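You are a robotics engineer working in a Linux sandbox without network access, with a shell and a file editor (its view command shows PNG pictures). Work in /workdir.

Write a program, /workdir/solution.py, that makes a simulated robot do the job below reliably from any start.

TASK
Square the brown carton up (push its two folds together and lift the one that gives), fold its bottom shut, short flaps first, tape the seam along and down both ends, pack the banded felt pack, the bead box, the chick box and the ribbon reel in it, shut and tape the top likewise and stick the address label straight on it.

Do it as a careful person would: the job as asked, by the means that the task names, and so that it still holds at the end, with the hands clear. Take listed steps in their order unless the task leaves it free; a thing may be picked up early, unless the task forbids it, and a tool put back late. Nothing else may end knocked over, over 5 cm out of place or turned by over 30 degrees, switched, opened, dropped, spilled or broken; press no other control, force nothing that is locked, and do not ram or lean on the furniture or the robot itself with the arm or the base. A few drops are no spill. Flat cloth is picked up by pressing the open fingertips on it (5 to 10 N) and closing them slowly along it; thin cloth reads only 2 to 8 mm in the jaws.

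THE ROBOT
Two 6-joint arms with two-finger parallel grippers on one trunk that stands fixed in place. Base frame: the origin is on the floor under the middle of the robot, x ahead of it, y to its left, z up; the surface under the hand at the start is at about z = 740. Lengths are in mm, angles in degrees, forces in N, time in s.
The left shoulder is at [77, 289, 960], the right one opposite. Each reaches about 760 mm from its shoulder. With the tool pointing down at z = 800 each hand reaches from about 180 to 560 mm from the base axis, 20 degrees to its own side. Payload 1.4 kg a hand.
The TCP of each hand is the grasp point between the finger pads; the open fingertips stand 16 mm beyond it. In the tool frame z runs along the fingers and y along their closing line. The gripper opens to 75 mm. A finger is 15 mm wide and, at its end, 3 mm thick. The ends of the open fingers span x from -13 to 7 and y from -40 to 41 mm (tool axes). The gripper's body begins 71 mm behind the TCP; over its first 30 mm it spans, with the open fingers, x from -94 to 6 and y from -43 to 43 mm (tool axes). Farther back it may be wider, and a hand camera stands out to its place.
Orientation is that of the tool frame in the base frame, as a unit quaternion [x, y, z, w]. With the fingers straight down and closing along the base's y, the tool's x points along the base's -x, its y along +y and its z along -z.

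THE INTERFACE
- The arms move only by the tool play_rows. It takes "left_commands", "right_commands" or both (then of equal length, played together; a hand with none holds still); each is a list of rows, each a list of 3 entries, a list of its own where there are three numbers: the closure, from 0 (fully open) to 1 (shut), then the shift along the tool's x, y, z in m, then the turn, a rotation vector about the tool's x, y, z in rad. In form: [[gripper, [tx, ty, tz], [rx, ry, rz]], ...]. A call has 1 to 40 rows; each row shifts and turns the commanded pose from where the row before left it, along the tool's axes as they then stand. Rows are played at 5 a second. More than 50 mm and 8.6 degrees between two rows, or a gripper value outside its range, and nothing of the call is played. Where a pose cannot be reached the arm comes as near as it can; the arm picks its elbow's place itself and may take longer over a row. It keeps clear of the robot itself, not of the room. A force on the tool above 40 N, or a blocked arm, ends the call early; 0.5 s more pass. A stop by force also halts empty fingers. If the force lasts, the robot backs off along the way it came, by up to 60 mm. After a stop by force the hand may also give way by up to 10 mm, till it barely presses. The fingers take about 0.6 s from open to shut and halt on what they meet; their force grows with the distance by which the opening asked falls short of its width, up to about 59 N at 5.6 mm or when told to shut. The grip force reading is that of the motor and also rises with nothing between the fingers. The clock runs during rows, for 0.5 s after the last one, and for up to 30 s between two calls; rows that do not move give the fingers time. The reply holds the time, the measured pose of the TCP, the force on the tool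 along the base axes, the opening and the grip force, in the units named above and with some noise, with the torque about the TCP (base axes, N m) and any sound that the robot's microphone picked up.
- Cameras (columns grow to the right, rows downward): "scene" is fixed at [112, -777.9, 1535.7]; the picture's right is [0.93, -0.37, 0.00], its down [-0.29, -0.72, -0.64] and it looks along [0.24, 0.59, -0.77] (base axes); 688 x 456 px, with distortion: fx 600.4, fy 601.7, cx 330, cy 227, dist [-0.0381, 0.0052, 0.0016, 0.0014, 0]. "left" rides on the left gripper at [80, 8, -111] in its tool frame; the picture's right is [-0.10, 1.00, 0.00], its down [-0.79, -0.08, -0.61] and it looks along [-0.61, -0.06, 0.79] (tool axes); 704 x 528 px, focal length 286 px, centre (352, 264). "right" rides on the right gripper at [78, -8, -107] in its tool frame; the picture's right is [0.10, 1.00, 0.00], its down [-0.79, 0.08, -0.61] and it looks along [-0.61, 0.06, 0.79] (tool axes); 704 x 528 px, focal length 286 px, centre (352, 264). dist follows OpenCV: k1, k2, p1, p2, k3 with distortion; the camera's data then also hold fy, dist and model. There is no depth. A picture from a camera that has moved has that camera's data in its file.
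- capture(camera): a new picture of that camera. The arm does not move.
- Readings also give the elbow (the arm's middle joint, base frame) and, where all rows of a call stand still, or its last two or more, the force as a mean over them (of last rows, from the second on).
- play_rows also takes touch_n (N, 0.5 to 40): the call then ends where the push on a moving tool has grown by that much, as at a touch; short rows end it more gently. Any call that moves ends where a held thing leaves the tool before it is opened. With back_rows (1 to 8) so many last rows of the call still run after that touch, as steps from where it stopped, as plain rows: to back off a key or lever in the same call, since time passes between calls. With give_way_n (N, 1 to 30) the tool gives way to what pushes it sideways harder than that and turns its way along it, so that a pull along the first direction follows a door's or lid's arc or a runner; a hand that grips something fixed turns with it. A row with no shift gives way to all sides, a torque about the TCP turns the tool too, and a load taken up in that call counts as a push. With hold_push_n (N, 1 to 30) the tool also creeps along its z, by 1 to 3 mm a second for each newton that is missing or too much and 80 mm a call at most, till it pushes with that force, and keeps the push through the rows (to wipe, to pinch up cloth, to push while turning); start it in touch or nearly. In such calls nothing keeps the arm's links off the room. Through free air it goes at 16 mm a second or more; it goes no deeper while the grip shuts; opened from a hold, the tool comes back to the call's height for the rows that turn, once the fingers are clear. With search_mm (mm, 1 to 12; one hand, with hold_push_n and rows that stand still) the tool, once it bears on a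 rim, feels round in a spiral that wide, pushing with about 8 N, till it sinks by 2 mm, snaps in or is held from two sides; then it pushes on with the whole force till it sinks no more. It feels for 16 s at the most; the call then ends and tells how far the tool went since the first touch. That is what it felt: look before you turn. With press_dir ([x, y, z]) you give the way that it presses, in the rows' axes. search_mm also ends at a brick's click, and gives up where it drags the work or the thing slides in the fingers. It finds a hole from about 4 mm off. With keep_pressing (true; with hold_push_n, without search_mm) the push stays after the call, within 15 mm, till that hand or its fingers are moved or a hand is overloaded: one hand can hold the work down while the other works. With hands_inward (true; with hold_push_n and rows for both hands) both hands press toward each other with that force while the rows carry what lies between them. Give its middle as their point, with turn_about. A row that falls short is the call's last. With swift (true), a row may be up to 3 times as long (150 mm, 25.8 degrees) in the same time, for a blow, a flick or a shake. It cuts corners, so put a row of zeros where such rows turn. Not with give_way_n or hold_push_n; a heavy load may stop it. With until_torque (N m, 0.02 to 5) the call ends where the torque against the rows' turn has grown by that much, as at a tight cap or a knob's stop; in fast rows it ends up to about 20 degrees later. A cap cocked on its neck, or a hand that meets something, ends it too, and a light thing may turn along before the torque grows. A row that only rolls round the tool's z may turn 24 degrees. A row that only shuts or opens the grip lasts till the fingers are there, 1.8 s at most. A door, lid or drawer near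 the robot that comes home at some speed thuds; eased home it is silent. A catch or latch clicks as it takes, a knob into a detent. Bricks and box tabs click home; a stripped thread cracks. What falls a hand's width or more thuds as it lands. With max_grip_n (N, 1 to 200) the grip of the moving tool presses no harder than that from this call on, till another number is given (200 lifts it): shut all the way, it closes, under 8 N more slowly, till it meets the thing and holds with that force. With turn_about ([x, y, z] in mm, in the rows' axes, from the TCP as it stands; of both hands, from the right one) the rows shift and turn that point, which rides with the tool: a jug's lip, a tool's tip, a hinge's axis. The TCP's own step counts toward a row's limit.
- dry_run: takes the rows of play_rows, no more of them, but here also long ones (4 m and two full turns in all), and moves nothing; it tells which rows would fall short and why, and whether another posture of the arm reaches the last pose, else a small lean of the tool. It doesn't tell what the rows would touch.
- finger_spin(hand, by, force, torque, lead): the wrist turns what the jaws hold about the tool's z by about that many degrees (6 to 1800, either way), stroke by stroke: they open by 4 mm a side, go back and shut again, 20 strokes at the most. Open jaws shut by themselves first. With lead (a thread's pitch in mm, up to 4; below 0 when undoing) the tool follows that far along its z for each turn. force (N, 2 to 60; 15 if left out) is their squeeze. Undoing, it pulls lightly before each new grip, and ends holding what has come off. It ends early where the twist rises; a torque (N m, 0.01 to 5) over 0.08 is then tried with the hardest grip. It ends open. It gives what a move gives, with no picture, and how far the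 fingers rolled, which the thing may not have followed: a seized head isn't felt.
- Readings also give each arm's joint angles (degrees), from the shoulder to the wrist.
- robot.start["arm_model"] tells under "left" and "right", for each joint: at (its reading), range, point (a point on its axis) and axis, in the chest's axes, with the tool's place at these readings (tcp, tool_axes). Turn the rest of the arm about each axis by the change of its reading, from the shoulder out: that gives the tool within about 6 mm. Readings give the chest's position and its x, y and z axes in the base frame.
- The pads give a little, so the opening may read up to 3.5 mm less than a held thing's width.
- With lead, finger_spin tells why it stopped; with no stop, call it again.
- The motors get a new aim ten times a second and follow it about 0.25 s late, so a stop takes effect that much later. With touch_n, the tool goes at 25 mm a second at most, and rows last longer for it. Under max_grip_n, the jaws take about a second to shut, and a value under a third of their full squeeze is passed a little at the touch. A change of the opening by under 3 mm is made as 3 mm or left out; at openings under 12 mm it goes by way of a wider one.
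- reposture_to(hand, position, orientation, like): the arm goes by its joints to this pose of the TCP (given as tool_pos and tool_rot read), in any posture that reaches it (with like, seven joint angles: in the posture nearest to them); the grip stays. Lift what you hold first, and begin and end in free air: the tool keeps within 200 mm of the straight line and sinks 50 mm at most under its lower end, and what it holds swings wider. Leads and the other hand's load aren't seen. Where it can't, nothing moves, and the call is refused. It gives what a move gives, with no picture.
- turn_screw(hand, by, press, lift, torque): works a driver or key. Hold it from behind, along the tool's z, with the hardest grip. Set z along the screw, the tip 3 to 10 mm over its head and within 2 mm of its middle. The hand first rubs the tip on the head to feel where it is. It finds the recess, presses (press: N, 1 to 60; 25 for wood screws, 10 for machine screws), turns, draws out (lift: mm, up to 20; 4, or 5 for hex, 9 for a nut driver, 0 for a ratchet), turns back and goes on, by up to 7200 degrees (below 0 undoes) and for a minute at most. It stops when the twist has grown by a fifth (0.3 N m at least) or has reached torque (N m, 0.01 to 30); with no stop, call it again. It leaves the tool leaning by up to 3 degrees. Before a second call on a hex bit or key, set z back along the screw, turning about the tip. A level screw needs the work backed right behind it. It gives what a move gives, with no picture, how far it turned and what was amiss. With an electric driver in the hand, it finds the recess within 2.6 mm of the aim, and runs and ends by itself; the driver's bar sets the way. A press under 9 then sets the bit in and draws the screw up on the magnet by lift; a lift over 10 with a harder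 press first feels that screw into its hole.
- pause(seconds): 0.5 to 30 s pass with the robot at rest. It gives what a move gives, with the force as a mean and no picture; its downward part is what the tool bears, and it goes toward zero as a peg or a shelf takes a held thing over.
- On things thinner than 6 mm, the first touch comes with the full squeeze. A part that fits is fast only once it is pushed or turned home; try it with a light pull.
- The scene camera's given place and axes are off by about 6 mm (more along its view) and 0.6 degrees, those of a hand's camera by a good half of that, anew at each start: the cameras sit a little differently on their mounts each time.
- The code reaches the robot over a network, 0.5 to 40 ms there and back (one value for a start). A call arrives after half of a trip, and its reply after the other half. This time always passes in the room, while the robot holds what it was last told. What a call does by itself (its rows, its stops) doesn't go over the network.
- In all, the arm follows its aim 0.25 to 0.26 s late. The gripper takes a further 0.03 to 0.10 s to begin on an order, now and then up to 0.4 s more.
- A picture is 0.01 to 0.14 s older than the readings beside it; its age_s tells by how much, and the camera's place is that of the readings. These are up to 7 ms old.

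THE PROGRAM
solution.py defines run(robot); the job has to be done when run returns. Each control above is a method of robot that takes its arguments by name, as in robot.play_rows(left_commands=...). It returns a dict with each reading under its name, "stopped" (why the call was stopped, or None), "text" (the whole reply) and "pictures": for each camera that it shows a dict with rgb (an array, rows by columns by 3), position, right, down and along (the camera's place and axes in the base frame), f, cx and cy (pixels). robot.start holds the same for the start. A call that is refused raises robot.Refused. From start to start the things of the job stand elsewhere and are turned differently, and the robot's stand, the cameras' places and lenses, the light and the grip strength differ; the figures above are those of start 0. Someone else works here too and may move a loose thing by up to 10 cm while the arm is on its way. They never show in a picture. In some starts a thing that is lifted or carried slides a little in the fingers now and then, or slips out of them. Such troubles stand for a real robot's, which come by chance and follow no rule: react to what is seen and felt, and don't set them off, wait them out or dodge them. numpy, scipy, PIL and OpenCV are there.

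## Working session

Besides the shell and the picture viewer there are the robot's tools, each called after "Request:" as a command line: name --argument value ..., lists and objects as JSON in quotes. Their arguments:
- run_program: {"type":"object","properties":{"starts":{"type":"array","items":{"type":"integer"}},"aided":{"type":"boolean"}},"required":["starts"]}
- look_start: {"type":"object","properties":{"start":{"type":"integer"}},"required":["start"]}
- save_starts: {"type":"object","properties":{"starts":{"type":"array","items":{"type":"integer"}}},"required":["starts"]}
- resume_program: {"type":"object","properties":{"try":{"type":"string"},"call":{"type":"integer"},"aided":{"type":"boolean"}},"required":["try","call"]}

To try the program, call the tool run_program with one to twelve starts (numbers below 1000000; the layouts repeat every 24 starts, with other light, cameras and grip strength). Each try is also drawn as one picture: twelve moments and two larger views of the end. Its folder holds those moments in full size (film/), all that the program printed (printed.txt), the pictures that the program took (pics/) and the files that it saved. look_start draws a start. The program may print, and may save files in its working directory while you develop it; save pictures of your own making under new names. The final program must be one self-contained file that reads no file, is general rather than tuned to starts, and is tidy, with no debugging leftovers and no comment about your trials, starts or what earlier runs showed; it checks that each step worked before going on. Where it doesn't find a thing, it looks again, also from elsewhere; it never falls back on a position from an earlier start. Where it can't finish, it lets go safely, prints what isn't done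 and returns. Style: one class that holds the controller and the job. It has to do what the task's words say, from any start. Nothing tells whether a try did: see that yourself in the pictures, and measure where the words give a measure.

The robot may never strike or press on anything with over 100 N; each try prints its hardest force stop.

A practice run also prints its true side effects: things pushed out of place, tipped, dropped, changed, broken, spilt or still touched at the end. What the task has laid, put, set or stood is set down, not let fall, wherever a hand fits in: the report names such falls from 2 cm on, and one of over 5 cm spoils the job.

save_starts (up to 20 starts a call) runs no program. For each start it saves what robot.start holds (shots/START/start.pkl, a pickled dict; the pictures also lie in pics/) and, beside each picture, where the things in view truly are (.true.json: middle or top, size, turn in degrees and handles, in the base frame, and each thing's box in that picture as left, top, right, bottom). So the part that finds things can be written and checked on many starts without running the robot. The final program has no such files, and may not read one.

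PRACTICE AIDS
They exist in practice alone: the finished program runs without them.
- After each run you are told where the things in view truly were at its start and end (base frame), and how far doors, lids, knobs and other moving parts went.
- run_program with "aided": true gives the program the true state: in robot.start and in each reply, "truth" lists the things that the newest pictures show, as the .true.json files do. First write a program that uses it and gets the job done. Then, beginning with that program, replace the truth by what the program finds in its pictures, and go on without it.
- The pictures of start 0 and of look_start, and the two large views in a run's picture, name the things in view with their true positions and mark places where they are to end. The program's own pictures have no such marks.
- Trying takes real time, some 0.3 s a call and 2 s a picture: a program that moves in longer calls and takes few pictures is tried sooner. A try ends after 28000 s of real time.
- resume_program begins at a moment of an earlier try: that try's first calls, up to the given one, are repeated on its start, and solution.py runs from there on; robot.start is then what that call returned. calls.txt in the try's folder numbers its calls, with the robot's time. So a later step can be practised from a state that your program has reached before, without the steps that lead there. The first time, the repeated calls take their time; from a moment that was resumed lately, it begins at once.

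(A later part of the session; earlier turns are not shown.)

```bash
cd /workdir; python3 - <<'E'
from ed import *
sub('20_carton','(("left", 4.0), ("right", 9.2))','(("left", 3.3), ("right", 9.2))')
sub('40_square','times(3 * (gap <= 0) * (deg < 50), Z)','times(np.maximum(push / 3, 3) * (gap <= 0) * (deg < 50), Z)')
E
for k in 82 87 90; do echo "--- $k"; grep -nE -B7 -A2 'find no way' runs/126_start$k/log.txt | cut -c1-170 | head -32; done; cat /tmp/m1.out
```

```text
--- 82
22-135 247.5    fit carton 2 x1 0.34 [319 -312 -91] d [-38 -63 1]
23-135 247.5    fit carton 2 x1 0.43 [457 -324 -179] d [-27 -12 1]
24-135 247.5    fit carton 2 x1 0.41 [307 -329 -1] d [7 -17 9]
25-135 247.5    fit carton 2 x1 0.20 [322 -143 -91] d [-6 13 -1]
26-135 247.5 BOX [344 -324 819] az88 x[-0.04 -1.00 -0.00]z[1.00 -0.04 0.00] rw:93
27-          skew 88
28-135 247.5 == step 2 square the carton up cpu 21
29:Trouble while trying to stand it bottom up: the hands find no way to the carton.
30-143 254.1    fit carton 2 x1 0.87 [348 -317 -0 2 -0 -1 0 1 -1 0 0 -4] d [0 -1 -0]
31-143 254.1    fit carton 2 x11 0.87 [348 -317 -0 2 -0 -1 0 1 -1 0 0 -4] d [0 -1 -0]
--
81-311 612.9    fit carton 2 x11 0.43 [397 -266 -4 -0 90 90 90 90 -0 -0 -2 0] d [-45 -122 -4]
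82-311 612.9 BOX [411 -280 790] az170  bbf:90 btf:1 fbf:90 ftf:1 ltf:1 rw:91
83-311 612.9 == step 9 stand it top up cpu 4
84-314 623.8    fit felt pack 1 x1 0.97 [253 109 2] d [0 -1 -0]
85-320 628.7    fit felt pack 1 x1 0.95 [253 109 2] d [-1 -0 0]
86-320 628.7 stays felt pack True [-1.0 0.4 -1.0]
87-330 644.1    fit felt pack 1 x1 0.97 [400 -41 -19] d [0 -1 1]
88:Trouble while trying to pack the felt pack: the hands find no way to the felt pack.
89-338 659.7    fit carton 2 x1 0.84 [416 -269 0 -1 8 0 8 5 90 90 90 90] d [1 -0 0]
90-338 659.7    fit carton 2 x11 0.84 [416 -269 0 -1 8 0 8 5 90 90 90 90] d [1 -0 0]
91-338 659.7 BOX [411 -280 790] az170  bbf:90 btf:1 fbf:90 ftf:1 ltf:1 rw:91
92-341 667.6 inside felt pack False
93-341 667.6 felt [-47 224 13] -11; bead [-95 405 14] 99; chick [1 453 17] -81; ribbon [-192 239 12] -96;
94-343 675.5    fit felt pack 1 x1 0.97 [400 -42 -19] d [0 -0 0]
95-349 680.2    fit felt pack 1 x1 0.97 [401 -44 -19] d [1 -2 -0]
96-349 680.2 stays felt pack True [0.7 1.1 1.8]
97-359 691.7    fit felt pack 1 x1 0.96 [400 -40 -19] d [-0 0 1]
98:Trouble while trying to pack the felt pack: the hands find no way to the felt pack.
99-367 707.7    fit carton 2 x1 0.85 [415 -270 0 -1 8 0 7 5 90 90 90 90] d [-1 -1 0]
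100-367 707.7    fit carton 2 x11 0.85 [415 -270 -0 -1 8 0 7 5 90 90 90 90] d [-1 -1 -0]
--- 87
95-401 677.2    fit chick box 1 x1 0.97 [366 -633 -0] d [1 1 -0]
96-401 677.2 stays chick box True [0.6 0.6 1.3]
97-405 684.4    fit carton 1 x1 0.97 [413 -268 -0 -2 4 1 2 1 90 90 90 90] d [0 1 -0]
98-415 696.5 inside chick box True
99-415 696.5 felt [1 34 20] 180; bead [3 39 47] 0; chick [-3 -41 25] 182; ribbon [-124 396 12] 83;
100-415 696.5 == step 12 pack the chick box cpu 1
101-417 699.4    fit ribbon reel 1 x1 0.87 [366 144 1] d [0 1 -0]
102:Trouble while trying to pack the ribbon reel: the hands find no way to the ribbon reel.
103-425 712.7    fit carton 2 x1 0.92 [414 -268 0 -2 5 0 3 -0 90 90 90 90] d [2 0 0]
104-425 712.7 BOX [406 -271 790] az169  bbf:90 btf:1 fbf:90 ftf:1 ltf:1 rw:88
--- 90
81-328 599.1 BOX [414 -269 790] az169  bbf:90 btf:1 ftf:1 ltf:1 rbf:90 rw:90
82-331 606.4 inside bead box False
83-331 606.4 felt [-2 30 20] 179; bead [-308 393 14] 101; chick [-208 283 17] 55; ribbon [-189 443 12] 127;
84-333 611.6    fit bead box 1 x1 0.02 [213 242 93] d [-0 -3 1]
85-333 611.6    fit bead box 1 x1 -0.09 [213 245 92] d [0 0 0]
86-336 615.4    fit bead box 2 x1 0.00 [222 219 92] d [9 -26 -1]
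87-336 615.4    fit bead box 2 x4 0.65 [176 174 88] d [-8 6 -17]
88:Trouble while trying to pack the bead box: the hands find no way to the bead box.
89-344 626.2    fit carton 2 x1 0.92 [410 -267 -0 0 3 3 6 0 90 90 90 90] d [1 -2 -0]
90-344 626.2 BOX [414 -269 790] az169  bbf:90 btf:1 ftf:1 ltf:1 rbf:90 rw:90
4 OK W [ 445. -100.] flat[430 -145 -99] felt[400 -40 -20] chick[400 -40 5] ribbon[400 -40 -20] t 774 cpu 50Traceback (most recent call last):
  File "<stdin>", line 2, in <module>
  File "/workdir/ed.py", line 3, in sub
    s=open(f).read()
      ~~~~^^^
FileNotFoundError: [Errno 2] No such file or directory: '20_carton'
```

```bash
cd /workdir; cat src/38_room.py; cat ed.py
```

```text
    # ------------------------------------------------------------------ making room

    def ashore(self, block):
        """How far a level block stays from the table's near and left edges; beyond them, zero."""
        return max(((spots(block)[:, :2] - self.corner) * vec(1, -1)).min(), 0)

    def gap(self, names, zones):
        """How far some things stay from some zones."""
        return min(block_gaps(spots(block), zones).min() for name in names for block in bulk(name, self.places[name]).values())

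    def work_zones(self, work):
        """Where the opened carton stands while it is shut, is turned over, and stands while it is packed."""
        return [patch((*work, WORK_AZIMUTH), -135, 135, 100), patch((*work, 0), -125, 115, 95), patch(PACKING, -125, 125, 95)]

    def flat_zones(self, goal):
        """Where the flat carton and the fingers go as it is drawn to a place, squared there and taken to be shut."""
        start, squared = self.places["flat carton"], vec(*goal[:2] + SLIDE * heading(goal[2])[:2], goal[2])
        return ([patch(between(start, goal, share), -110, 260, 124) for share in np.linspace(0.1, 1, 6)] + [patch(goal, -145, 290, 25)]
                + [patch(place, -115, 115, 120) for place in np.linspace(squared, (*self.work, WORK_AZIMUTH - 180), 4)[:3]])

    def choose_work(self, best):
        """The place near the best one for both hands at which the carton has the most room while it is shut."""

        def dislike(work):
            zones = self.work_zones(work)
            return (np.linalg.norm((work - best) / vec(12, 30)) ** 2 + np.maximum(25 - self.gap(["feeder"], zones), 0) / 3
                    + (self.ashore(patch((*work, WORK_AZIMUTH), -100, 100, 65)) == 0) * (450 - work[0]) / 5
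                    + sum(self.gap([name], zones) < 0 for name in GOODS if name in self.blocks))

        self.work = min(best + np.column_stack(combinations((-10, 0, 10), range(-45, 31, 15))), key=dislike)

    def awkwardness(self, goal):
        """How ill a place suits the squaring: for the arms' reach, the table's edge and the things that are in the way."""
        steps = [(2, 0, 0, 14, 0), (2, 18, 1, 0, 0), (30, 6, 0, 0, 0), (80, 4, 0, 0, 0), (105, 4, 0, 0, SLIDE)]
        ways, zones = self.squaring(on_table(goal), steps, dict.fromkeys(SIDE, 0)), self.flat_zones(goal)
        fixed = self.surroundings("table", "carton", *GOODS)
        shortfalls = [(16 - margin(way["aims"]).min()) / 5 for way in ways.values()]
        shortfalls += [(20 - self.clearance(hand, way["q"], fixed, way["opening"]).min()) / 8 for hand, way in ways.items()]
        shortfalls += [(15 - self.gap(["feeder", "gun"], zones)) / 6, (15 - self.gap(["feeder"], [patch(goal, SLIDE - 195, 0, 124)])) / 6,
                       (370 + max(-190 - goal[1], 0) / 2 + 3 * max(goal[2] + 90, 0) - goal[0]) / 15,
                       3 * (self.ashore(patch(goal, -125, 270, 70)) == 0)]
        return (np.maximum(shortfalls, 0) ** 2).sum()

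    def squaring_place(self, leeway):
        """The flat carton's own place if that is nearly as good as the best one near it, else the best one."""
        place = self.places["flat carton"]
        best = min(np.column_stack(combinations(range(350, 451, 20), range(-240, -89, 25), (-96, -90))),
                   key=lambda goal: self.awkwardness(goal) + np.linalg.norm(goal - place) / 100 + np.linalg.norm(goal - FLAT_PLACE) / 70
                   + 0.7 * sum(self.gap([name], self.flat_zones(goal)) < 10 for name in GOODS))
        near = np.linalg.norm((place - best) * vec(1, 1, 2)) < 4 * leeway
        return place if near or self.awkwardness(place) < self.awkwardness(best) + leeway else best

    def free_places(self, name, zones, near):
        """Places for a thing that lie clear of the zones and of the other things, the roomiest and nearest first."""
        others = [footprint(block) for block in self.surroundings("table", name)]
        x, y, azimuth = combinations(np.arange(200, 620, 15), np.arange(-680, 380, 15), range(-90, 90, 30))
        points = np.column_stack([x, y, 0 * x + TABLE])[:, None] + spots((0 * Z, np.eye(3), GOODS[name])) @ np.swapaxes(turn(Z, azimuth), 1, 2)
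        room = block_gaps(points, others).min(1)
        free = block_gaps(points, others + zones).min(1) > 20
        dislike = np.maximum(55 - room, 0) / 8 + np.hypot(x - near[0], y - near[1]) / 60
        for index in np.flatnonzero(free)[np.argsort(dislike[free])]:
            place = vec(x[index], y[index], azimuth[index])
            if self.ashore(bulk(name, place)[name]) > 14:
                yield place

    def tidy(self, zones):
        for name in sorted(GOODS, key=lambda name: self.places[name][1]):
            self.achieve(f"move the {name} out of the way", lambda: self.move_thing(
                name, chain(self.free_places(name, zones, STORE), self.free_places(name, [], STORE))), lambda: self.gap([name], zones) >= 8)

    def plan_drag(self, poses, arms, push=7, above=50):
        """Ways on which both hands press on a face, far apart, and draw it along; a function gives its middle and axes."""
        steps = [(0, above, 0), (0, 4, 0), *[(share, 0, push) for share in (0, 0.33, 0.67, 1)], (1, 4, 0), (1, above, 0)]
        tools, blocks, choices = ATTITUDES[ATTITUDES[:, 2, 2] < -cos(30)], self.surroundings("carton", "table"), []
        for arm in arms:
            arm = arm * np.sign((poses(0.33)[1] @ arm)[1])
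            with suppress(Trouble):
                choices.append(self.plan_both("draw the carton", {hand: dict(point=TIP, opening=0, touching=True, knots=[
                    press_knot(poses(share)[0] + poses(share)[1] @ (height * Z + SIDE[hand] * arm), Z, force, blocks, tools)
                    for share, height, force in steps]) for hand in SIDE}))
                choices[-1]["left"]["cost"] += (200 - np.linalg.norm(arm)) / 4
        return min(choices, key=lambda ways: sum(way["cost"] for way in ways.values()), default={"left": None})

    def draw_flat(self, goal):
        def place(share):
            start = self.places["flat carton"]
            return between(start, goal, share * 45 / max(abs(goal[2] - start[2]), 45))

        def face(share):
            origin, axes = on_table(place(share))
            return origin + axes @ vec(HALF_WIDTH, 0, 7), axes

        self.follow(self.approach("flat carton", lambda: self.plan_drag(face, DRAG_ARMS)), range(1, 8))
        self.note("flat carton", place(1))
        self.locate("flat carton")

    def make_room(self):
        """Move the goods that are in the way, and draw the flat carton to where the hands can square it."""
        self.choose_work(WORK)
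        for leeway in (2.5, 2.5, 3, 4, 6, 8):
            goal = self.squaring_place(leeway)
            self.tidy(self.work_zones(self.work) + self.flat_zones(goal))
            if goal is self.places["flat carton"]:
                return
            self.draw_flat(goal)
        raise Trouble("the flat carton doesn't come to where it has room")
def sub(f,*pairs):
    f='/workdir/src/'+[n for n in sorted(__import__('os').listdir('/workdir/src')) if n.startswith(str(f))][0] if isinstance(f,int) else f
    s=open(f).read()
    for a,b in zip(pairs[::2],pairs[1::2]):
        assert a in s,(f,a); s=s.replace(a,b)
    open(f,'w').write(s)
def cut(f,a,b,new):
    f='/workdir/src/'+[n for n in sorted(__import__('os').listdir('/workdir/src')) if n.startswith(str(f))][0] if isinstance(f,int) else f
    s=open(f).read(); i=s.index(a); j=s.index(b,i+1) if b else len(s); open(f,'w').write(s[:i]+new+s[j:])
```

```bash
cd /workdir; python3 - <<'E'
from ed import *
sub(20,'(("left", 4.0), ("right", 9.2))','(("left", 3.3), ("right", 9.2))')
sub(40,'times(3 * (gap <= 0) * (deg < 50), Z)','times(np.maximum(push / 3, 3) * (gap <= 0) * (deg < 50), Z)')
E
cat > /tmp/h.py <<'E'
import sys; sys.path.insert(0,'/workdir')
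from x3 import *
for k,c,name in((82,311,'felt pack'),(82,330,'felt pack'),(87,415,'ribbon reel'),(87,417,'ribbon reel'),(90,336,'bead box')):
    g=Dev(None,None,at=(126,c,k)); print(k,c,name,f0(g.places[name]),{n:f0(p) for n,p in g.places.items() if n in g.blocks or n=='gun'})
    for h in SIDE:
        for lean in (0,52):
            w=g.plan_pick(h,name,g.places[name],lean); print('  ',h,lean,w and '%.1f margin %.0f'%(w['cost'],margin(w['q']).min()))
    if k==82:
      for y in (-70,-40,-10,20):
        print('  y',y,[' '.join('%4.0f'%(w['cost'] if w else 999) for w in [g.plan_pick('right',name,(x,y,az),0) for az in(-70,-45,-20,5,30)]) for x in (370,400,430)])
E
python3 /tmp/h.py; cat /tmp/m1.out
```

```text
82 311 felt pack [253 110 2] {'gun': '[523 -695 17]', 'feeder': '[515 15 -89]', 'ribbon reel': '[260 -5 -60]', 'felt pack': '[253 110 2]', 'bead box': '[380 145 -90]', 'chick box': '[485 175 -90]'}
   left 0 None
   left 52 6.3 margin 37
   right 0 None
   right 52 6.2 margin 13
  y -70 ['   3    1   12  999  999', ' 999   11  999  999  999', '  15  999  999  999  999']
  y -40 ['   8    1   10  999  999', ' 999  999   19  999  999', ' 999  999  999  999  999']
  y -10 ['   8    1    4  999  999', ' 999  999   11  999  999', ' 999  999  999  999  999']
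  y 20 ['   9    0    2  999  999', ' 999  999    5  999  999', ' 999  999   15  999  999']
82 330 felt pack [400 -40 -20] {'gun': '[523 -695 17]', 'feeder': '[515 15 -89]', 'ribbon reel': '[260 -5 -60]', 'felt pack': '[400 -40 -20]', 'bead box': '[380 145 -90]', 'chick box': '[485 175 -90]'}
   left 0 None
   left 52 34.2 margin 65
   right 0 19.0 margin 2
   right 52 11.9 margin 8
  y -70 ['   3    1   12  999  999', ' 999   11  999  999  999', '  15  999  999  999  999']
  y -40 ['   8    1   10  999  999', ' 999  999   19  999  999', ' 999  999  999  999  999']
  y -10 ['   8    1    5  999  999', ' 999  999   12  999  999', ' 999  999  999  999  999']
  y 20 ['   9    0    2  999  999', ' 999  999    5  999  999', ' 999  999   16  999  999']
87 415 ribbon reel [366 143 1] {'gun': '[609 -726 9]', 'feeder': '[685 39 -102]', 'ribbon reel': '[366 143 1]'}
   left 0 0.6 margin 36
   left 52 0.6 margin 36
   right 0 8.4 margin 2
   right 52 4.2 margin 10
87 417 ribbon reel [366 143 1] {'gun': '[609 -726 9]', 'feeder': '[685 39 -102]', 'ribbon reel': '[366 143 1]'}
   left 0 0.6 margin 36
   left 52 0.6 margin 36
   right 0 8.4 margin 2
   right 52 4.2 margin 10
90 336 bead box [213 245 92] {'gun': '[525 -593 24]', 'feeder': '[538 92 -104]', 'ribbon reel': '[306 204 10]', 'bead box': '[213 245 92]', 'chick box': '[256 50 44]'}
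   left 0 None
   left 52 26.4 margin 28
   right 0 None
   right 52 41.6 margin 12
4 OK W [ 445. -100.] flat[430 -145 -99] felt[400 -40 -20] chick[400 -40 5] ribbon[400 -40 -20] t 774 cpu 50
8 OK W [ 445. -100.] flat[382 -252 -116] ribbon[425 205 -30] chick[365 100 0] flat[390 -140 -90] felt[400 -40 30] bead[400 -40 30] chick[400 -40 -20] ribbon[400 -40 -20] t 855 cpu 55
```

```bash
cd /workdir; cat src/35_look.py
```

```text
    # ------------------------------------------------------------------ seeing

    def view(self, hand):
        """A new picture; the table in the camera's first one sets what counts as white."""
        picture = self.call("capture", camera=hand)["pictures"][hand]
        if hand not in self.white:
            view = View(hand, self.angles(hand), picture, 1)
            colours = view.sample(view.rgb, view.pixels(MAP[60:130, 60:250], self.error[hand])).reshape(-1, 3)
            colours = colours[np.ptp(colours, axis=1) < 0.22 * colours.max(1)]
            self.white[hand] = np.median(colours[colours.sum(1) > 0.7 * np.percentile(colours.sum(1), 80)], 0)
        return View(hand, self.angles(hand), picture, self.white[hand], self.own[hand])

    def from_above(self, views, masks, height):
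        """A map of the share of the views in whose masks each spot at a height above the table lies."""
        votes, seen, points = 0, 0.02, MAP + height * Z
        for view, mask in zip(views, masks):
            pixels = view.pixels(points, self.error[view.hand])
            sight = view.camera(self.error[view.hand])[0] - points
            weight = unit(sight)[..., 2] ** 4 * np.nan_to_num(view.sample(mask | (1 - view.hidden()), pixels))
            votes, seen = votes + weight * np.nan_to_num(view.sample(mask, pixels)), seen + weight
        return np.float32(votes / seen)

    def search(self, views, name):
        """Places and turns at which a thing's colour shows from above, the best first."""
        model, scores = rigid_model(name, (0, 0, 0)), []
        top = max(centre[2] + np.abs(axes[2]) @ half for centre, axes, half in model["shape"](model["guess"]))
        share = self.from_above(views, [view.patches(model["colour"]) for view in views], top - TABLE - 3)
        if self.corner is not None:
            share[(MAP[..., 0] < max(self.corner[0], BEAM[0][0] + BEAM[2][0])) | (MAP[..., 1] > self.corner[1])] = 0
        grid = np.stack(np.meshgrid(*[np.arange(-80, 81) * MAP_STEP] * 2, 0, indexing="ij"), -1)[:, :, 0]
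        for deg in TURNS[name]:
            gaps = block_gaps(grid, [footprint(block) for block in model["shape"]((0, 0, deg))])
            inside, ring = gaps < 2, (gaps > 8) & (gaps < 30)
            scores.append(cv2.filter2D(share, -1, inside / inside.sum() - 0.7 * ring / ring.sum(), borderType=cv2.BORDER_CONSTANT))
        scores = np.array(scores)
        for _ in range(3):
            way, *cell = np.unravel_index(scores.argmax(), scores.shape)
            yield vec(*MAP[tuple(cell)][:2], TURNS[name][way])
            scores[:, np.linalg.norm(MAP - MAP[tuple(cell)], axis=-1) < 70] = -1

    def fit(self, views, models, slack, gates=GATES, hints=()):
        """Fit things to the outlines in some views, and with them the errors of the arms that took the views.

        A model holds a colour, a function that gives blocks, a guess of its arguments and how far they may be off.
        Gates tell, in falling order, by how many pixels an outline may miss. A hint gives residuals of an arm's errors.
        Tells for each thing its arguments and how many points of outline agree with it.
        """
        hands = {view.hand for view in views}
        state = {**{name: model["guess"] for name, model in models.items()}, **{hand: self.error[hand] for hand in hands}}
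        guess, spread = {**state, **self.calibration}, {**{name: model["spread"] for name, model in models.items()}, **dict.fromkeys(hands, slack)}
        edges = {name: [view.outline(model["colour"]) for view in views] for name, model in models.items()}
        owner = {name: np.repeat(np.arange(len(views)), [edge.shape[1] for edge in edges[name]]) for name in models}
        edges = {name: np.concatenate(edges[name], 1) for name in models}

        def misses(state, chosen, side=0):
            origins, axes = (np.array(part) for part in zip(*[view.camera(state[view.hand]) for view in views]))
            return [views[0].focal * ray_gaps(origins[owner[name][some]], apply(axes[owner[name][some]], edges[name][side, some]),
                                              models[name]["shape"](state[name])) for name, some in chosen.items()]

        def residuals(state):
            return np.concatenate([weights * np.concatenate(misses(state, chosen))] + [hint(state) for hint in hints]
                                  + [(state[key] - guess[key]) / spread[key] for key in state])

        every = {name: np.arange(len(owner[name])) for name in models}
        for gate in gates:
            chosen, weights = {}, []
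            for name, miss, outer in zip(models, misses(state, every), misses(state, every, 1)):
                some = np.flatnonzero((np.abs(miss) < 2.5 * gate) & (outer - miss > 0.5))
                chosen[name] = some = some[::1 + len(some) // 500]
                trust = 1 / (1 + (miss[some] / gate) ** 2) ** 2
                total = np.bincount(owner[name][some], trust, len(views))[owner[name][some]]
                weights.append(np.sqrt(trust * np.minimum(8 / total, 0.5)) / max(0.7, gate / 6))
            weights, free = np.concatenate(weights), [(key, step) for key in state for step in np.diag(spread[key]) if step.max() > 0.02]
            now = residuals(state)
            slopes = np.array([residuals({**state, key: state[key] + step / 100}) - now for key, step in free]).T * 100
            for (key, step), amount in zip(free, np.linalg.lstsq(slopes, -now, rcond=None)[0]):
                state[key] = state[key] + amount * step
        self.error = {**self.error, **{hand: state[hand] for hand in hands}}
        return {name: (state[name], np.sum((np.abs(miss) < 1.5) & (outer - miss > 0.5)))
                for name, miss, outer in zip(models, misses(state, every), misses(state, every, 1))}

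    def match(self, views, colour, blocks):
        """How well blocks agree with the views, up to 1: their colour fills them and ends at their outline."""
        pixels = np.stack(np.meshgrid(np.arange(3, 704, 5), np.arange(3, 528, 5)), -1).reshape(-1, 2)
        counts = np.zeros((2, 2))
        for view in views:
            origin, axes = view.camera(self.error[view.hand])
            gaps = view.focal * ray_gaps(origin[None], view.rays(pixels) @ axes.T, blocks)
            filled, plain, hidden = (image[pixels[:, 1], pixels[:, 0]] for image in (view.patches(colour), view.mask(colour), view.hidden()))
            shown = (hidden == 0) | (plain == 1)
            for row, (zone, right) in enumerate((((-12 < gaps) & (gaps < -2), filled), ((2 < gaps) & (gaps < 12), 1 - plain))):
                counts[row] += right[zone & shown].sum(), (zone & shown).sum()
        return (counts[:, 0] / (counts[:, 1] + 3)).sum() - 1

    def best_fit(self, views, model, shifts, slack=0 * SLACK):
        """Fit a thing from several guesses; tells how well the best fit matches, and its arguments."""
        fits = []
        for shift in shifts:
            guess = model["guess"] + np.pad(shift, (0, len(model["guess"]) - 3))
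            self.error = {**self.error, **{view.hand: self.calibration[view.hand] for view in views}}
            arguments, count = self.fit(views, {"thing": {**model, "guess": guess}}, slack + 0.001)["thing"]
            fits.append((count, arguments, self.error))
        _, arguments, self.error = max(fits, key=lambda fit: fit[0])
        return self.match(views, model["colour"], model["shape"](arguments)), arguments

    def find(self, views, name):
        """Search the whole table for a thing; tells how well it matches, and its place."""
        turns = (0, 45, 90, 135) if name.endswith("box") else (0, -30, 30) if name == "feeder" else (0,)
        fits = []
        for place in self.search(views, name):
            fits.append(self.best_fit(views, rigid_model(name, place), [deg * Z for deg in turns]))
            if fits[-1][0] > FAIR_MATCH:
                break
        score, place = max(fits, key=lambda fit: fit[0])
        if name == "feeder":  # it is nearly square, and its label comes out toward the robot
            return self.best_fit(views, rigid_model(name, vec(*place[:2], (place[2] + 135) % 90 - 135)), [0 * Z])
        return score, place

    def right_way_round(self, views, place):
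        """The flat carton's outline is the same after half a turn, but the slots between its flaps lie off its middle."""
        other = vec(*place[:2] + 2 * HALF_WIDTH * heading(place[2])[:2], place[2] + 180)
        across, along = combinations((-100, -85, -70, 70, 85, 100), range(34, 47, 2))
        slots = np.column_stack([along, across, 10 + 0 * along]).reshape(6, -1, 3)

        def darkness(place):
            origin, axes = on_table(place)
            values = np.vstack([view.sample(view.value, view.pixels(origin + slots @ axes.T, self.error[view.hand])) for view in views])
            return np.nanmedian(values.min(1) / values.max(1))

        return min((place, other), key=darkness)

    def note(self, name, place):
        self.places[name] = place
        self.blocks.update(bulk(name, place))

    def expect(self, box, upper, lower, skew=0.0):
        """Note the opened carton's pose, the angles of its flaps and its skew."""
        self.box, self.bends = box, np.r_[skew, upper, lower]
        self.forget("carton")
        self.blocks.update({f"carton {number}": block for number, block in enumerate(placed(panels(skew, upper, lower), *box))})

    def model(self, name):
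        return carton_model(self.box, self.bends) if name == "carton" else rigid_model(name, self.places[name])

    def adopt(self, name, arguments):
        if name == "carton":
            centre, axes = self.box
            self.expect((vec(*arguments[:2], centre[2]), turn(Z, arguments[2]) @ axes), arguments[4:8], arguments[8:], arguments[3])
        else:
            self.note(name, arguments)
        if "carton" in name:
            self.last_seen = self.box, self.bends

    def recall(self, box, bends):
        """Take the carton to be as it was at some time, flat or opened, and tell by which name it goes then."""
        if box:
            self.expect(box, bends[1:5], bends[5:], bends[0])
            return "carton"
        self.box = self.bends = None
        self.forget("carton")
        self.note("flat carton", self.places["flat carton"])
        return "flat carton"

    def corners(self, name):
        """Points that move with a thing."""
        model = self.model(name)
        return np.array([centre for centre, _, _ in model["shape"](model["guess"])[:4]])

    def overview(self, target, hands=SIDE, slant=1.0):
        """Views of a spot from afar, one from each hand that is free and can get there."""
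        sight, tasks = ATTITUDES @ SIGHT, {}
        for hand in hands:
            if not self.held[hand]:
                wish = unit(slant * (0.5 * X - 0.8 * SIDE[hand] * Y) - 1.4 * Z)
                place = target - 340 * sight
                dislike = 40 * (1 - sight @ wish) + ((self.solve(hand, place, ATTITUDES, CAMERA) - PARKED) ** 2).sum(1) / 2500
                task = dict(knots=[dict(place=place, axes=ATTITUDES, dislike=dislike, blocks=self.surroundings())],
                            point=CAMERA, opening=STROKE)
                way = self.plan(hand, **task)
                tasks.update({hand: task} if way and way["cost"] < 16 else {})
        if not tasks:
            raise NoWay("the hands find no way to look")
        ways = self.plan_both("look", tasks) if len(tasks) == 2 else {
            hand: self.plan_one(hand, "look", **task) for hand, task in tasks.items()}
        self.arrive(ways)
        return [self.view(hand) for hand in ways]

    def glance(self, name, hands):
        """Look at a thing from where the hands are; tells whether it shows near its place."""
        views, model = [self.view(hand) for hand in hands], self.model(name)
        score, arguments = self.best_fit(views, {**model, "spread": np.minimum(model["spread"], 3)}, [0 * Z], SLACK)
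        if score < GOOD_MATCH:
            score, arguments = self.best_fit(views, model, [0 * Z], SLACK)
        if name == "carton":
            self.error = dict(self.calibration)
            return score > FAIR_MATCH and np.linalg.norm((arguments - model["guess"])[:3] * vec(1, 1, 1.5)) < 7
        if score > FAIR_MATCH:
            self.note(name, arguments)
        return score > FAIR_MATCH

    def stays(self, name, hand, q):
        """Whether a thing shows between the open jaws as it should at these joint angles, now that they are about to shut."""
        model, error, (planned, tool) = self.model(name), self.error, self.pose(hand, q)
        score, place = self.best_fit([self.view(hand)], {**model, "spread": vec(8, 8, 3)}, [0 * Z], SLACK)
        (origin, axes), (old_origin, old_axes) = on_table(place), on_table(model["guess"])
        miss = tool.T @ (self.pose(hand)[0] - origin - axes @ old_axes.T @ (planned - old_origin))
        self.error = error
        return score > FAIR_MATCH - 0.1 and np.linalg.norm(miss[:2] / vec(14, 9)) < 1

    def find_opened(self, views, model):
        """Search for the opened carton round its place, and where the most of its colour shows."""
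        share = cv2.blur(self.from_above(views, [view.patches("carton") for view in views], HALF_HEIGHT), (41, 41))
        shift = (MAP[np.unravel_index(share.argmax(), share.shape)] - self.box[0]) * (1 - Z)
        return self.best_fit(views, model, SHIFTS + [shift + deg * Z for deg in (0, -30, 30)])

    def spot(self, views, name):
        """Look for a thing in some views, near its place first; tells how well it matches, and its model's arguments."""
        model = self.model(name)
        score, arguments = self.best_fit(views, model, [0 * Z])
        if score < GOOD_MATCH + 0.1 * (name == "carton"):
            other = self.find_opened(views, model) if name == "carton" else self.find(views, name)
            score, arguments = other if other[0] > score + 0.03 else (score, arguments)
        return score, self.right_way_round(views, arguments) if name == "flat carton" and score > GOOD_MATCH else arguments

    def locate(self, name):
        """Look for a thing from afar, at last from all round, and tell the views that show it.

        The carton may be as it is expected to be, or still as it was last seen.
        """
        target, states = self.corners(name).mean(0), [(self.box, self.bends)]
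        if "carton" in name and self.last_seen[1] is not self.bends:
            states.append(self.last_seen)
        for look in (lambda: self.overview(target), lambda: self.overview(target, slant=0.3), self.tour):
            with suppress(Trouble):
                views, found = look(), []
                for state in states:
                    if not found or found[0][0] < SURE_MATCH:
                        found.append((*self.spot(views, self.recall(*state) if "carton" in name else name), state))
                score, arguments, state = max(found, key=lambda fit: fit[0])
                good = score > (FAIR_MATCH if name in GOODS else GOOD_MATCH - 0.1 * ("carton" not in name))
                if "carton" in name:
                    name = self.recall(*(state if good else states[0]))
                if good:
                    self.adopt(name, arguments)
                    return views
        raise Trouble(f"the {name} can't be found as it should be")

    def on_top(self, views):
        """Maps, one for each view, of how strong the colour of the carton's top is, in steps of 2 mm from its middle."""
        centre, axes = self.box
        grid = np.stack(np.meshgrid(np.arange(-104, 105, 2), np.arange(-74, 75, 2), HALF_HEIGHT + CARD / 2, indexing="ij"), -1)[:, :, 0]
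        return np.array([view.sample(view.saturation, view.pixels(centre + grid @ axes.T, self.error[view.hand])) for view in views])

    def tour(self, scatter=0.0):
        """Views of the whole table from both hands."""
        views = []
        for hand in ("right", "left"):
            self.park(OTHER[hand])
            for q in SURVEY[hand] + scatter * self.random.normal(size=np.shape(SURVEY[hand])):
                if margin(q) > 1 and self.clearance(hand, q, self.surroundings()) > 5:
                    with suppress(Trouble):
                        self.travel({hand: q}, {hand: self.opening[hand] if self.held[hand] else STROKE})
                        views.append(self.view(hand))
        return views

    def survey(self, views):
        """Find all things, and with them the errors of both arms."""
        hints = [fingertip_hint([view for view in views if view.hand == hand]) for hand in SIDE]
        self.own = {hand: silhouette([view for view in views if view.hand == hand]) for hand in SIDE}
        for view in views:
            view.own = self.own[view.hand]
        name = "flat carton"
        place = self.fit(views, {name: rigid_model(name, next(self.search(views, name)))}, UNKNOWN, GATES, hints)[name][0]
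        self.calibration, self.corner = self.error, None
        places = {name: self.right_way_round(views, place), **{name: self.find(views, name)[1] for name in ("gun", *GOODS)}}
        bare = self.from_above(views, [np.uint8((view.saturation < 0.12) & (view.value > 0.55)) for view in views], 0) > 0.6
        covered = block_gaps(MAP, [footprint(block) for name, place in places.items() for block in bulk(name, place).values()]) < 0
        self.corner = table_corner(cv2.morphologyEx(np.uint8(bare | covered), cv2.MORPH_CLOSE, np.ones((15, 15))))
        models = {name: rigid_model(name, place) for name, place in {**places, "feeder": self.find(views, "feeder")[1]}.items()}
        self.calibration = dict.fromkeys(SIDE, np.zeros(15))
        for name, (place, _) in self.fit(views, models, UNKNOWN, GATES[2:], hints).items():
            self.note(name, place)
        self.calibration = self.error
        return {name: self.match(views, model["colour"], model["shape"](self.places[name])) for name, model in models.items()}
```

```bash
cd /workdir; python3 - <<'E'
from ed import *
cut(80,'    def handovers(self, name):','    def shows_inside','''    def handovers(self, name):
        """Places beside the carton from which the right hand can take a thing upright, the easy ones first."""
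        for most in (5, np.inf):
            for y, x, azimuth in zip(*combinations((-40, -70, -10, 20), (400, 370, 430), (-20, -45, 5, 30, -70))):
                way = self.ashore(bulk(name, (x, y, azimuth))[name]) > 10 and self.plan_pick("right", name, (x, y, azimuth), 0)
                if way and way["cost"] < most:
                    yield vec(x, y, azimuth)

''')
E
cat src/70_tape.py
```

```text
    # ------------------------------------------------------------------ the tape gun

    def gun_grip(self, place, heights):
        """Joint angles of the right arm for the taping grip on the lying gun, at these heights above it."""
        (origin, axes), (point, tool) = lying_gun(place), TAPING_GRIP
        return self.solve("right", origin + apply(axes, point) + times(heights, Z), axes @ tool)

    def grasp_gun(self, planner):
        """Take hold of the handle at the second knot of a way, and tell the way."""
        way = self.approach("gun", lambda: {"right": planner(self.places["gun"])})["right"]
        self.settle("right", way["q"][1])
        if self.attempt < 3 and not self.stays("gun", "right", way["q"][1]) or not 17 < self.jaws("right", 0) < 29:
            self.release_gun(way["q"][:1])
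            raise Trouble("the fingers missed the tape gun's handle")
        return way

    def release_gun(self, way_out):
        self.let_go("right", 48)
        self.play({"right": way_out + self.sag["right"]}, mm=20)

    def plan_slide(self, start, goal):
        """A way on which the hand takes the lying gun by its handle and slides it, about its roll, to a place."""
        along, pitch, roll, side = combinations((-180, -210, -235, -265), range(-40, 41, 10), (-24, -12, 0, 12, 24), (1, -1))
        tool = turn(X, roll) @ frame(times(sin(pitch), X) - times(cos(pitch), Z), times(side, X))
        dislike = np.abs(along + 235) / 60 + np.abs(pitch) / 30 + np.abs(roll) / 3
        others, knots, crowding = self.within_reach("gun", "table"), [], 0
        for share, height, lifted in [(0, 70, 0), (0, 0, 0), *[(share, 6, 1) for share in np.linspace(0, 1, 6)], (1, 0, 0), (1, 70, 0)]:
            origin, axes = gun = lying_gun(between(start, goal, share, ROLL))
            crowding += np.maximum(GUN_BALLS[:, 3] + 10 - block_gaps(origin + GUN_BALLS[:, :3] @ axes.T, others), 0).max()
            knots.append(dict(place=origin + apply(axes, times(along, X) + 32 * Y) + times(height - 2 + lifted * np.abs(roll), Z),
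                              axes=axes @ tool, dislike=dislike, blocks=others + [self.blocks["table"], *gun_blocks(gun).values()][:-1]))
        way = self.plan("right", knots, 0 * Z, 48, PARKED, rigid=True, touching=True)
        return way and {**way, "cost": way["cost"] + 2 * crowding, "goal": goal}

    def slide_gun(self, goal):
        """Slide the gun to a place, or as far toward it as the wrist can follow."""

        def planner(start):
            swing, ways = (goal[2] - start[2] + 180) % 360 - 180, []
            for swing in (swing, swing - 360 * np.sign(swing))[:1 + (abs(swing) > 90)]:
                for share in (1, 0.6, 0.3):
                    way = self.plan_slide(start, between(start, vec(*goal[:2], start[2] + swing), share, ROLL))
                    ways += [(way["cost"] + (1 - share) * (200 + abs(swing)) + abs(swing) / 4, way)] if way else []
            return min(ways, key=lambda entry: entry[0])[1] if ways else None

        if not planner(self.places["gun"]):
            return self.draw_clear("gun", planner)
        way = self.grasp_gun(planner)
        self.follow({"right": way}, range(2, 9), mm=12, deg=4)
        self.note("gun", way["goal"])
        self.release_gun(way["q"][9:])
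        if not self.glance("gun", ["right"]):
            self.locate("gun")

    def gun_lies_at(self, goal, mm=20, deg=9):
        first, last = (gun[0] + gun[1] @ ROLL for gun in map(lying_gun, (self.places["gun"], goal)))
        return np.linalg.norm(last - first) < mm and cos(goal[2] - self.places["gun"][2]) > cos(deg)

    def plan_take(self, place):
        """A way to the taping grip, which has the camera toward the gun's nose, and up with the gun."""
        q = self.gun_grip(place, [70, 0, 40, 90])
        room = min(margin(q).min(), self.clearance("right", q, self.surroundings("gun", "table")).min())
        return dict(q=q, opening=48, room=room) if room > 3 else None

    def handy_place(self):
        """A place near the one at which the gun was found, and from which the hand can take it for taping."""
        start = self.gun_home

        def moved(step):
            return start + step - np.pad(((turn(Z, start[2] + step[2]) - turn(Z, start[2])) @ ROLL)[:2], (0, 1))

        def room(step):
            aside = 0.1 if self.ashore(patch(moved(step), -150, -50, 110)) > 10 else -0.3
            return min((self.plan_take(moved(step)) or {"room": -20})["room"], 18) - np.abs(step) @ vec(0.04, -aside, 0.02)

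        return moved(max(np.column_stack(combinations((0, -40, -80), (0, -20), range(-20, 91, 5))), key=room))

    def gun_is_handy(self):
        way = self.plan_take(self.places["gun"])
        return bool(way) and self.gun_lies_at(self.handy_place(), *((40, 20) if way["room"] > 9 else ()))

    def ready_gun(self):
        self.slide_gun(self.handy_place())

    def take_gun(self):
        self.achieve("turn the tape gun to the hand", self.ready_gun, self.gun_is_handy)
        way = self.grasp_gun(self.plan_take)
        gun = lying_gun(self.places["gun"])
        position, tool = self.pose("right")
        point, axes = TAPING_GRIP
        held = tool.T @ gun[1]
        held = frame(held[:, 2] - Y * held[1, 2], held[:, 0] - Y * held[1, 0])
        self.gun_in_hand = -held @ (gun[1].T @ (position - gun[0]) * vec(1, 0, 1) + point * Y), held
        self.hold("right", "gun", load=np.column_stack([self.gun_in_hand[0] + GUN_BALLS[:, :3] @ held.T, GUN_BALLS[:, 3]]))
        self.gun_sight = self.view("right").mask("gun")
        self.play({"right": way["q"][2:] + self.sag["right"]}, mm=12)
        self.check_gun()

    def check_gun(self):
        """The hand's camera has to show the gun as it did when the jaws had shut on it, but for what a glare may hide."""
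        sight = self.view("right").mask("gun")
        less, more = sorted((sight.sum(), self.gun_sight.sum()))
        if (sight & self.gun_sight).sum() < max(0.85 * less, 0.5 * more):
            raise Trouble("the tape gun has slid in the fingers")

    def gun_aim(self, origin, axes, force=0 * Z, weight=GUN_WEIGHT):
        """The aim at which the held gun's roller stands at a place and pushes with a force."""
        point, held = self.gun_in_hand
        q = self.solve("right", origin, axes @ held.T, point)
        return self.loaded("right", q, force, point) + self.loaded("right", q, weight * Z, point + held @ GUN_MASS) - q

    def lay_gun(self):
        self.places["gun"] = self.handy_place()
        origin, axes = lying_gun(self.places["gun"])
        self.travel({"right": self.gun_aim(origin + 60 * Z, axes)})
        self.play({"right": [self.gun_aim(origin + 8 * Z, axes), self.gun_aim(origin, axes, weight=0)]}, mm=8)
        self.release_gun(self.gun_grip(self.places["gun"], [30, 70]))

    # ------------------------------------------------------------------ taping

    def roll(self, lane, along, height, tilt, into=None, push=0.0, feel=True, mm=6.0):
        """One step of the roller in the plane of the seam: it pushes into a face and keeps its place otherwise.

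        The lane holds the carton's pose, the force found so far, how far off its faces were felt and the tape's
        sounds. Tells by how much the roller missed its place.
        """
        centre, axes = lane["box"]
        point = self.gun_in_hand[0]
        place, force = vec(along, 0, height) + lane["shift"], lane["force"]
        if into is not None:
            place, force = place + GUN_GIVE * into * push, force + into * (push - force @ into)
        if not self.play({"right": [self.gun_aim(centre + axes @ place, axes @ rolling(tilt), axes @ force)]}, mm=mm):
            raise Trouble("the tape gun was stopped")
        lane["heard"] += re.findall("rip|snap", str(self.reading["heard"]))
        miss = place - axes.T @ (self.pose("right", point=point)[0] - centre)
        if np.linalg.norm(miss / vec(50, 25, 60)) > 1:
            raise Trouble("the tape gun ran off the seam")
        motion = self.jacobian("right", self.angles("right"), point) @ axes
        lane["force"] = force + np.clip(0.8 * np.linalg.solve(1000 * motion.T @ (motion / STIFFNESS[:, None]), miss), -2, 2)
        if into is not None and feel:
            lane["shift"] = np.clip(lane["shift"] - into * (miss @ into), -12, 12)
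        return miss

    def roller_angles(self, lane, along, height, tilt):
        centre, axes = lane["box"]
        return self.gun_aim(centre + axes @ vec(along, 0, height), axes @ rolling(tilt), weight=0)

    def new_lane(self):
        centre, axes = self.box
        return dict(box=(centre, axes * vec(-1, -1, 1)), force=0 * Z, shift=0 * Z, heard=[])

    def hold_flaps(self):
        """The left hand's open fingertips catch both long flaps, shut them near their edges and hold the carton down."""

        def planner():
            blocks = self.surroundings("carton") + [whole_carton(self.box, (FLAP, 0))]
            knots = [hold_knot(self.box, *step, blocks) for step in ((75, 0), (45, 0), (25, 6), (10, 11), (0, 16))]
            beside = self.roller_angles(self.new_lane(), -98, ON_TOP, -5)
            return {"left": self.plan("left", knots, TIP, STROKE, beside, rigid=True, touching=True)}

        ways = self.approach("carton", planner)
        self.track(ways, [3, 4], self.track(ways, [1, 2], gain=0.5, most=20), gain=0.5, most=20, opening=46)
        self.expect(self.box, SHUT, self.bends[5:])

    def plan_hold(self, lane):
        """A way on which the left hand's shut fingertips hold the carton down on its tape, out of the gun's way."""
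        centre, axes = self.box
        blocks = self.surroundings("carton") + [whole_carton(self.box, (FLAP, 0))]
        beside = [self.roller_angles(lane, *step) for step in ((90, ON_TOP, -52), (ON_WALL, -3, -52), (ON_WALL, -3, -25))]
        tools, ways = ATTITUDES[ATTITUDES[:, 2, 2] < -cos(45)], []
        for along, across in ((0, 10), (25, 10), (0, 35), (25, 35), (-20, 35), (0, 55)):
            spot = centre + axes @ vec(along, across, HALF_HEIGHT + CARD / 2)
            knots = [press_knot(spot + height * Z, Z, force, blocks, tools) for height, force in ((40, 0), (3, 0), (0, 15))]
            ways.append(self.plan("left", knots, TIP, 0, dict(q=beside, opening=22), rigid=True, touching=True))
        return min(filter(None, ways), key=lambda way: way["cost"], default=None)

    def lane_room(self, lane):
        """How far the right arm stays from the ends of its joints and from the robot's beam while it tapes."""
        q = np.array([self.roller_angles(lane, *step) for step in (
            (-152, -2, -3), (-ON_WALL, ON_TOP, -3), (5, ON_TOP, -32), (90, ON_TOP, -52), (ON_WALL, ON_TOP, -52), (ON_WALL, -3, -52),
            (ON_WALL, -3, -25), (ON_WALL + 40, 40, -40))])
        return min(margin(q).min(), self.clearance("right", q, [self.blocks["beam"]]).min() + 5)

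    def tape_up(self, lane):
        """Stick the tape on the right end wall, roll up it and set the roller on the seam, from above if a flap is in the way."""
        centre, axes = lane["box"]
        self.travel({"right": self.gun_aim(centre + axes @ vec(-152, 0, -2), axes @ rolling(-3))})
        for along in (-145, -134):
            self.roll(lane, along, -3, -3)
        self.check_gun()
        for push in (3, 4.5, 6, 7, 8):
            if push <= 6 or not lane["heard"]:
                self.roll(lane, -ON_WALL, -3, -3, X, push)
        for height, push in ((12, 5.5), (30, 5), (43, 4.5), (48, 2)):
            self.roll(lane, -ON_WALL, height, -3, X, push, feel=height < 40)
        if lane["heard"][-1:] != ["rip"]:
            raise Trouble("the tape didn't take on the end wall")
        lane["heard"] = ["rip"]
        self.roll(lane, -ON_WALL - 1, 58, -3, X, 1, feel=False)
        for steps in (((-118, 1), (-107, 1), (-103, 0)), ((-112, 0), (-114, 10), (-112, 20), (-104, 24), (-94, 22), (-92, 8))):
            for along, over in steps:
                self.roll(lane, along, ON_TOP + over, -3)
            for along, push in ((-101, 1), (-97, 4), (-89, 7), (-78, 9)):
                miss = self.roll(lane, max(along, steps[-1][0]), ON_TOP, -3, -Z, push)
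            if miss[0] < 20:
                return
            lane.update(force=2 * Z, shift=lane["shift"] * X)
        raise Trouble("the roller doesn't get on to the seam")

    def tape_down(self, lane):
        """Roll over the left edge and down the end wall; tells whether the tape came all this way in one piece."""
        for along, push, ease in ((98, 7, 1), (104, 4, 0.8), (117, 1, 0.6), (119, 1, 1), (121, 1, 1), (123, 1, 1), (125, 1, 1)):
            lane["force"][0] *= ease
            miss = self.roll(lane, along, ON_TOP, -52, -Z, push, feel=False)
            if miss[2] > 6 or along - miss[0] > 113:
                break
        lane["force"][2], lane["shift"][2] = 0, min(lane["shift"][2], 0)
        self.roll(lane, ON_WALL + 2, 50, -52, -X, 0, feel=False)
        for push in (2, 1, 0, 0):
            if self.roll(lane, ON_WALL, 44, -52, -X, push, feel=False)[2] > -7:
                break
        for height, push in ((41, 5), (27, 5.5), (14, 5.5)):
            self.roll(lane, ON_WALL, height, -52, -X, push)
        whole = "snap" not in lane["heard"]
        self.roll(lane, ON_WALL, -1, -52, -X, 5.5)
        return whole

    def cut_tape(self, lane):
        """Tip the blade into the tape till it snaps, and back off."""
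        for push in (3.5, 1):
            for height, tilt in ((-1, -44), (-2, -37), (-3, -31), (-3, -25), (0, -18), (2, -12)):
                if lane["heard"][-1] == "rip":
                    self.roll(lane, ON_WALL, height, tilt, -X, push, feel=False)
            self.roll(lane, ON_WALL + 5, 0, -40, -X, 0, feel=False)
            if lane["heard"][-1] == "snap":
                return self.roll(lane, ON_WALL + 40, 40, -40, mm=12)
        raise Trouble("the tape wasn't cut")

    def tape(self):
        """With the gun in hand, tape up the right end wall, along the seam and down the left end wall, and cut."""
        lane = self.new_lane()
        holding = {"left": self.plan_hold(lane)}
        if not holding["left"] or self.lane_room(lane) < 2:
            raise NoWay("the hands find no way along the seam")
        self.hold_flaps()
        self.tape_up(lane)
        self.lift_off("left", 60 * Z - 50 * self.box[1][:, 0])
        self.park("left")
        for along, tilt in ((-55, -12), (-25, -22), (5, -32), (35, -42), (65, -50), (90, -52)):
            self.roll(lane, along, ON_TOP, tilt, -Z, 8, mm=8)
        self.arrive(holding)
        self.follow(holding, [1, 2])
        whole = self.tape_down(lane)
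        self.cut_tape(lane)
        self.lift_off("left", 50 * Z)
        self.park("left")
        if not whole:
            raise Trouble("the tape broke on the seam")

    def seal(self):
        """Tape the seam, lay the gun down and see whether the tape covers the seam all along."""
        self.bring(self.work, WORK_AZIMUTH)
        self.achieve("take the tape gun", self.take_gun)
        self.tape()
        self.lay_gun()
        colours = self.on_top(self.locate("carton"))
        taped = (np.abs(colours - np.nanmedian(colours)) > 0.08).any(0)
        if min(self.bends[3:5]) < 72 or taped[:, 33:42].mean() < 0.85:
            raise Trouble("the tape doesn't hold the seam")
```

```bash
cd /workdir; for k in 73 91; do echo "--- $k"; awk '/== step 17/{f=1} f' runs/126_start$k/log.txt | grep -vE 'fit ' | cut -c1-230 | head -24; done; cat tp.py
```

```text
--- 73
452 808.5 == step 17 fold the top's long flaps cpu 3
459 820.4 stays gun True [0.6 -0.1 -0.2]
463 823.8 gun iou 0.953 area 36497 36631 shift [-2.0 -0.6] true [-14 12 -2]
473 843.9 gun iou 0.879 area 36497 38178 shift [-4.1 -3.4] true [2 -11 8]
  !! 477  {'heard': 'snap, rip'}
  !! 491  {'heard': 'rip, rip'}
  !! 493 stopped in row 7 (right hand): the arm was blocked; the commanded pose is now the measured one {}
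Trouble while trying to tape the top: the tape gun was stopped.
  !! 501  {'heard': 'snap'}
507 901.6 BOX [415 -106 790] az140  bbf:90 btf:90 ftf:90 ltf:92 rbf:90 rtf:92 rw:89
514 913.4 stays gun True [0.0 1.2 0.2]
518 916.9 gun iou 0.928 area 34927 36581 shift [-2.9 -2.9] true [-14 13 -2]
528 936.9 gun iou 0.828 area 34927 38547 shift [-3.8 -5.7] true [3 -11 8]
  !! 532  {'heard': 'snap, rip'}
  !! 562  {'heard': 'snap, rip'}
  !! 564  {'heard': 'snap'}
575 1023.6 BOX [415 -107 790] az135  bbf:90 btf:90 ftf:90 ltf:91 rbf:90 rtf:91 rw:89
575 1023.6 == step 18 tape the top cpu 8
582 1033.7 stays gun True [-0.4 1.1 1.8]
587 1039.8 == step 19 put the tape gun back cpu 1
616 1126.6 BOX [414 -106 790] az135  bbf:90 btf:90 ftf:90 ltf:90 rbf:90 rtf:91 rw:89
616 1126.6 label seen [-1.0 -33.0 0.0]
616 1126.6 label true [-0 -31 50] yaw -90 [840.0, 840.0] True
616 1126.6 == step 20 stick the label on cpu 3
--- 91
457 811.1 == step 17 fold the top's long flaps cpu 3
464 821.1 stays gun True [-0.6 -1.3 1.8]
468 824.4 gun iou 0.902 area 32401 32266 shift [-1.9 1.5] true [-6 -4 -3]
Trouble while trying to tape the top: the tape gun ran off the seam.
488 866.0 BOX [426 -94 790] az133  bbf:90 btf:53 ftf:53 lbf:90 ltf:88 rtf:91 rw:89
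499 887.3 stays gun True [0.5 0.6 -0.7]
503 891.1 gun iou 0.912 area 36979 36821 shift [-0.9 1.5] true [-9 -2 -4]
513 911.1 gun iou 0.854 area 36979 40485 shift [0.1 -2.4] true [1 5 -0]
  !! 517  {'heard': 'snap, rip'}
  !! 547  {'heard': 'rip, snap, rip'}
  !! 549  {'heard': 'snap'}
560 997.4 BOX [426 -94 790] az134  bbf:90 btf:90 ftf:90 lbf:90 ltf:90 rtf:91 rw:89
560 997.4 == step 18 tape the top cpu 9
567 1007.0 stays gun True [0.3 -0.6 0.4]
572 1013.0 == step 19 put the tape gun back cpu 1
601 1090.1 BOX [424 -92 790] az134  bbf:90 btf:90 fbf:90 ftf:90 ltf:90 rtf:91 rw:89
601 1090.1 label seen [-2.0 -27.0 0.0]
601 1090.1 label true [-2 -28 50] yaw -91 [840.0, 841.0] True
601 1090.1 == step 20 stick the label on cpu 2
602 1093.0 == step 21 take the hands away cpu 0
"tp.py RUN START first last : roller and left tip, call by call"
import sys; sys.path.insert(0,'/workdir')
from x3 import *
r,k,a,b=map(int,sys.argv[1:5])
for c in range(a,b+1):
    try: st=load_state(r,c,k)
    except Exception as e: continue
    g=Dev(None,None,at=1); g.__dict__.update(st)
    if c==a: C,B=g.box; B=B*A(-1,-1,1)
    p,R=g.pose('right',None,g.gun_in_hand[0]); G=B.T@R@g.gun_in_hand[1]
    l=g.pose('left',None,TIP)[0]; rd=g.reading
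    print(c,'%.0f'%rd['t'],'roller',f0(B.T@(p-C)),'tau%.0f'%arctan(G[0,0],-G[2,0]),'lean%.0f'%arctan(G[1,0],-G[2,0]),'F',f0(B.T@g.push('right',g.gun_in_hand[0])),'m%.0f'%margin(g.aim['right']),'L',f0(B.T@(l-C)),f0(B.T@g.push('left',TIP)),'w%.1f'%rd['right_grip_width'],rd.get('heard') or '',(rd.get('stopped') or '')[:40])
```

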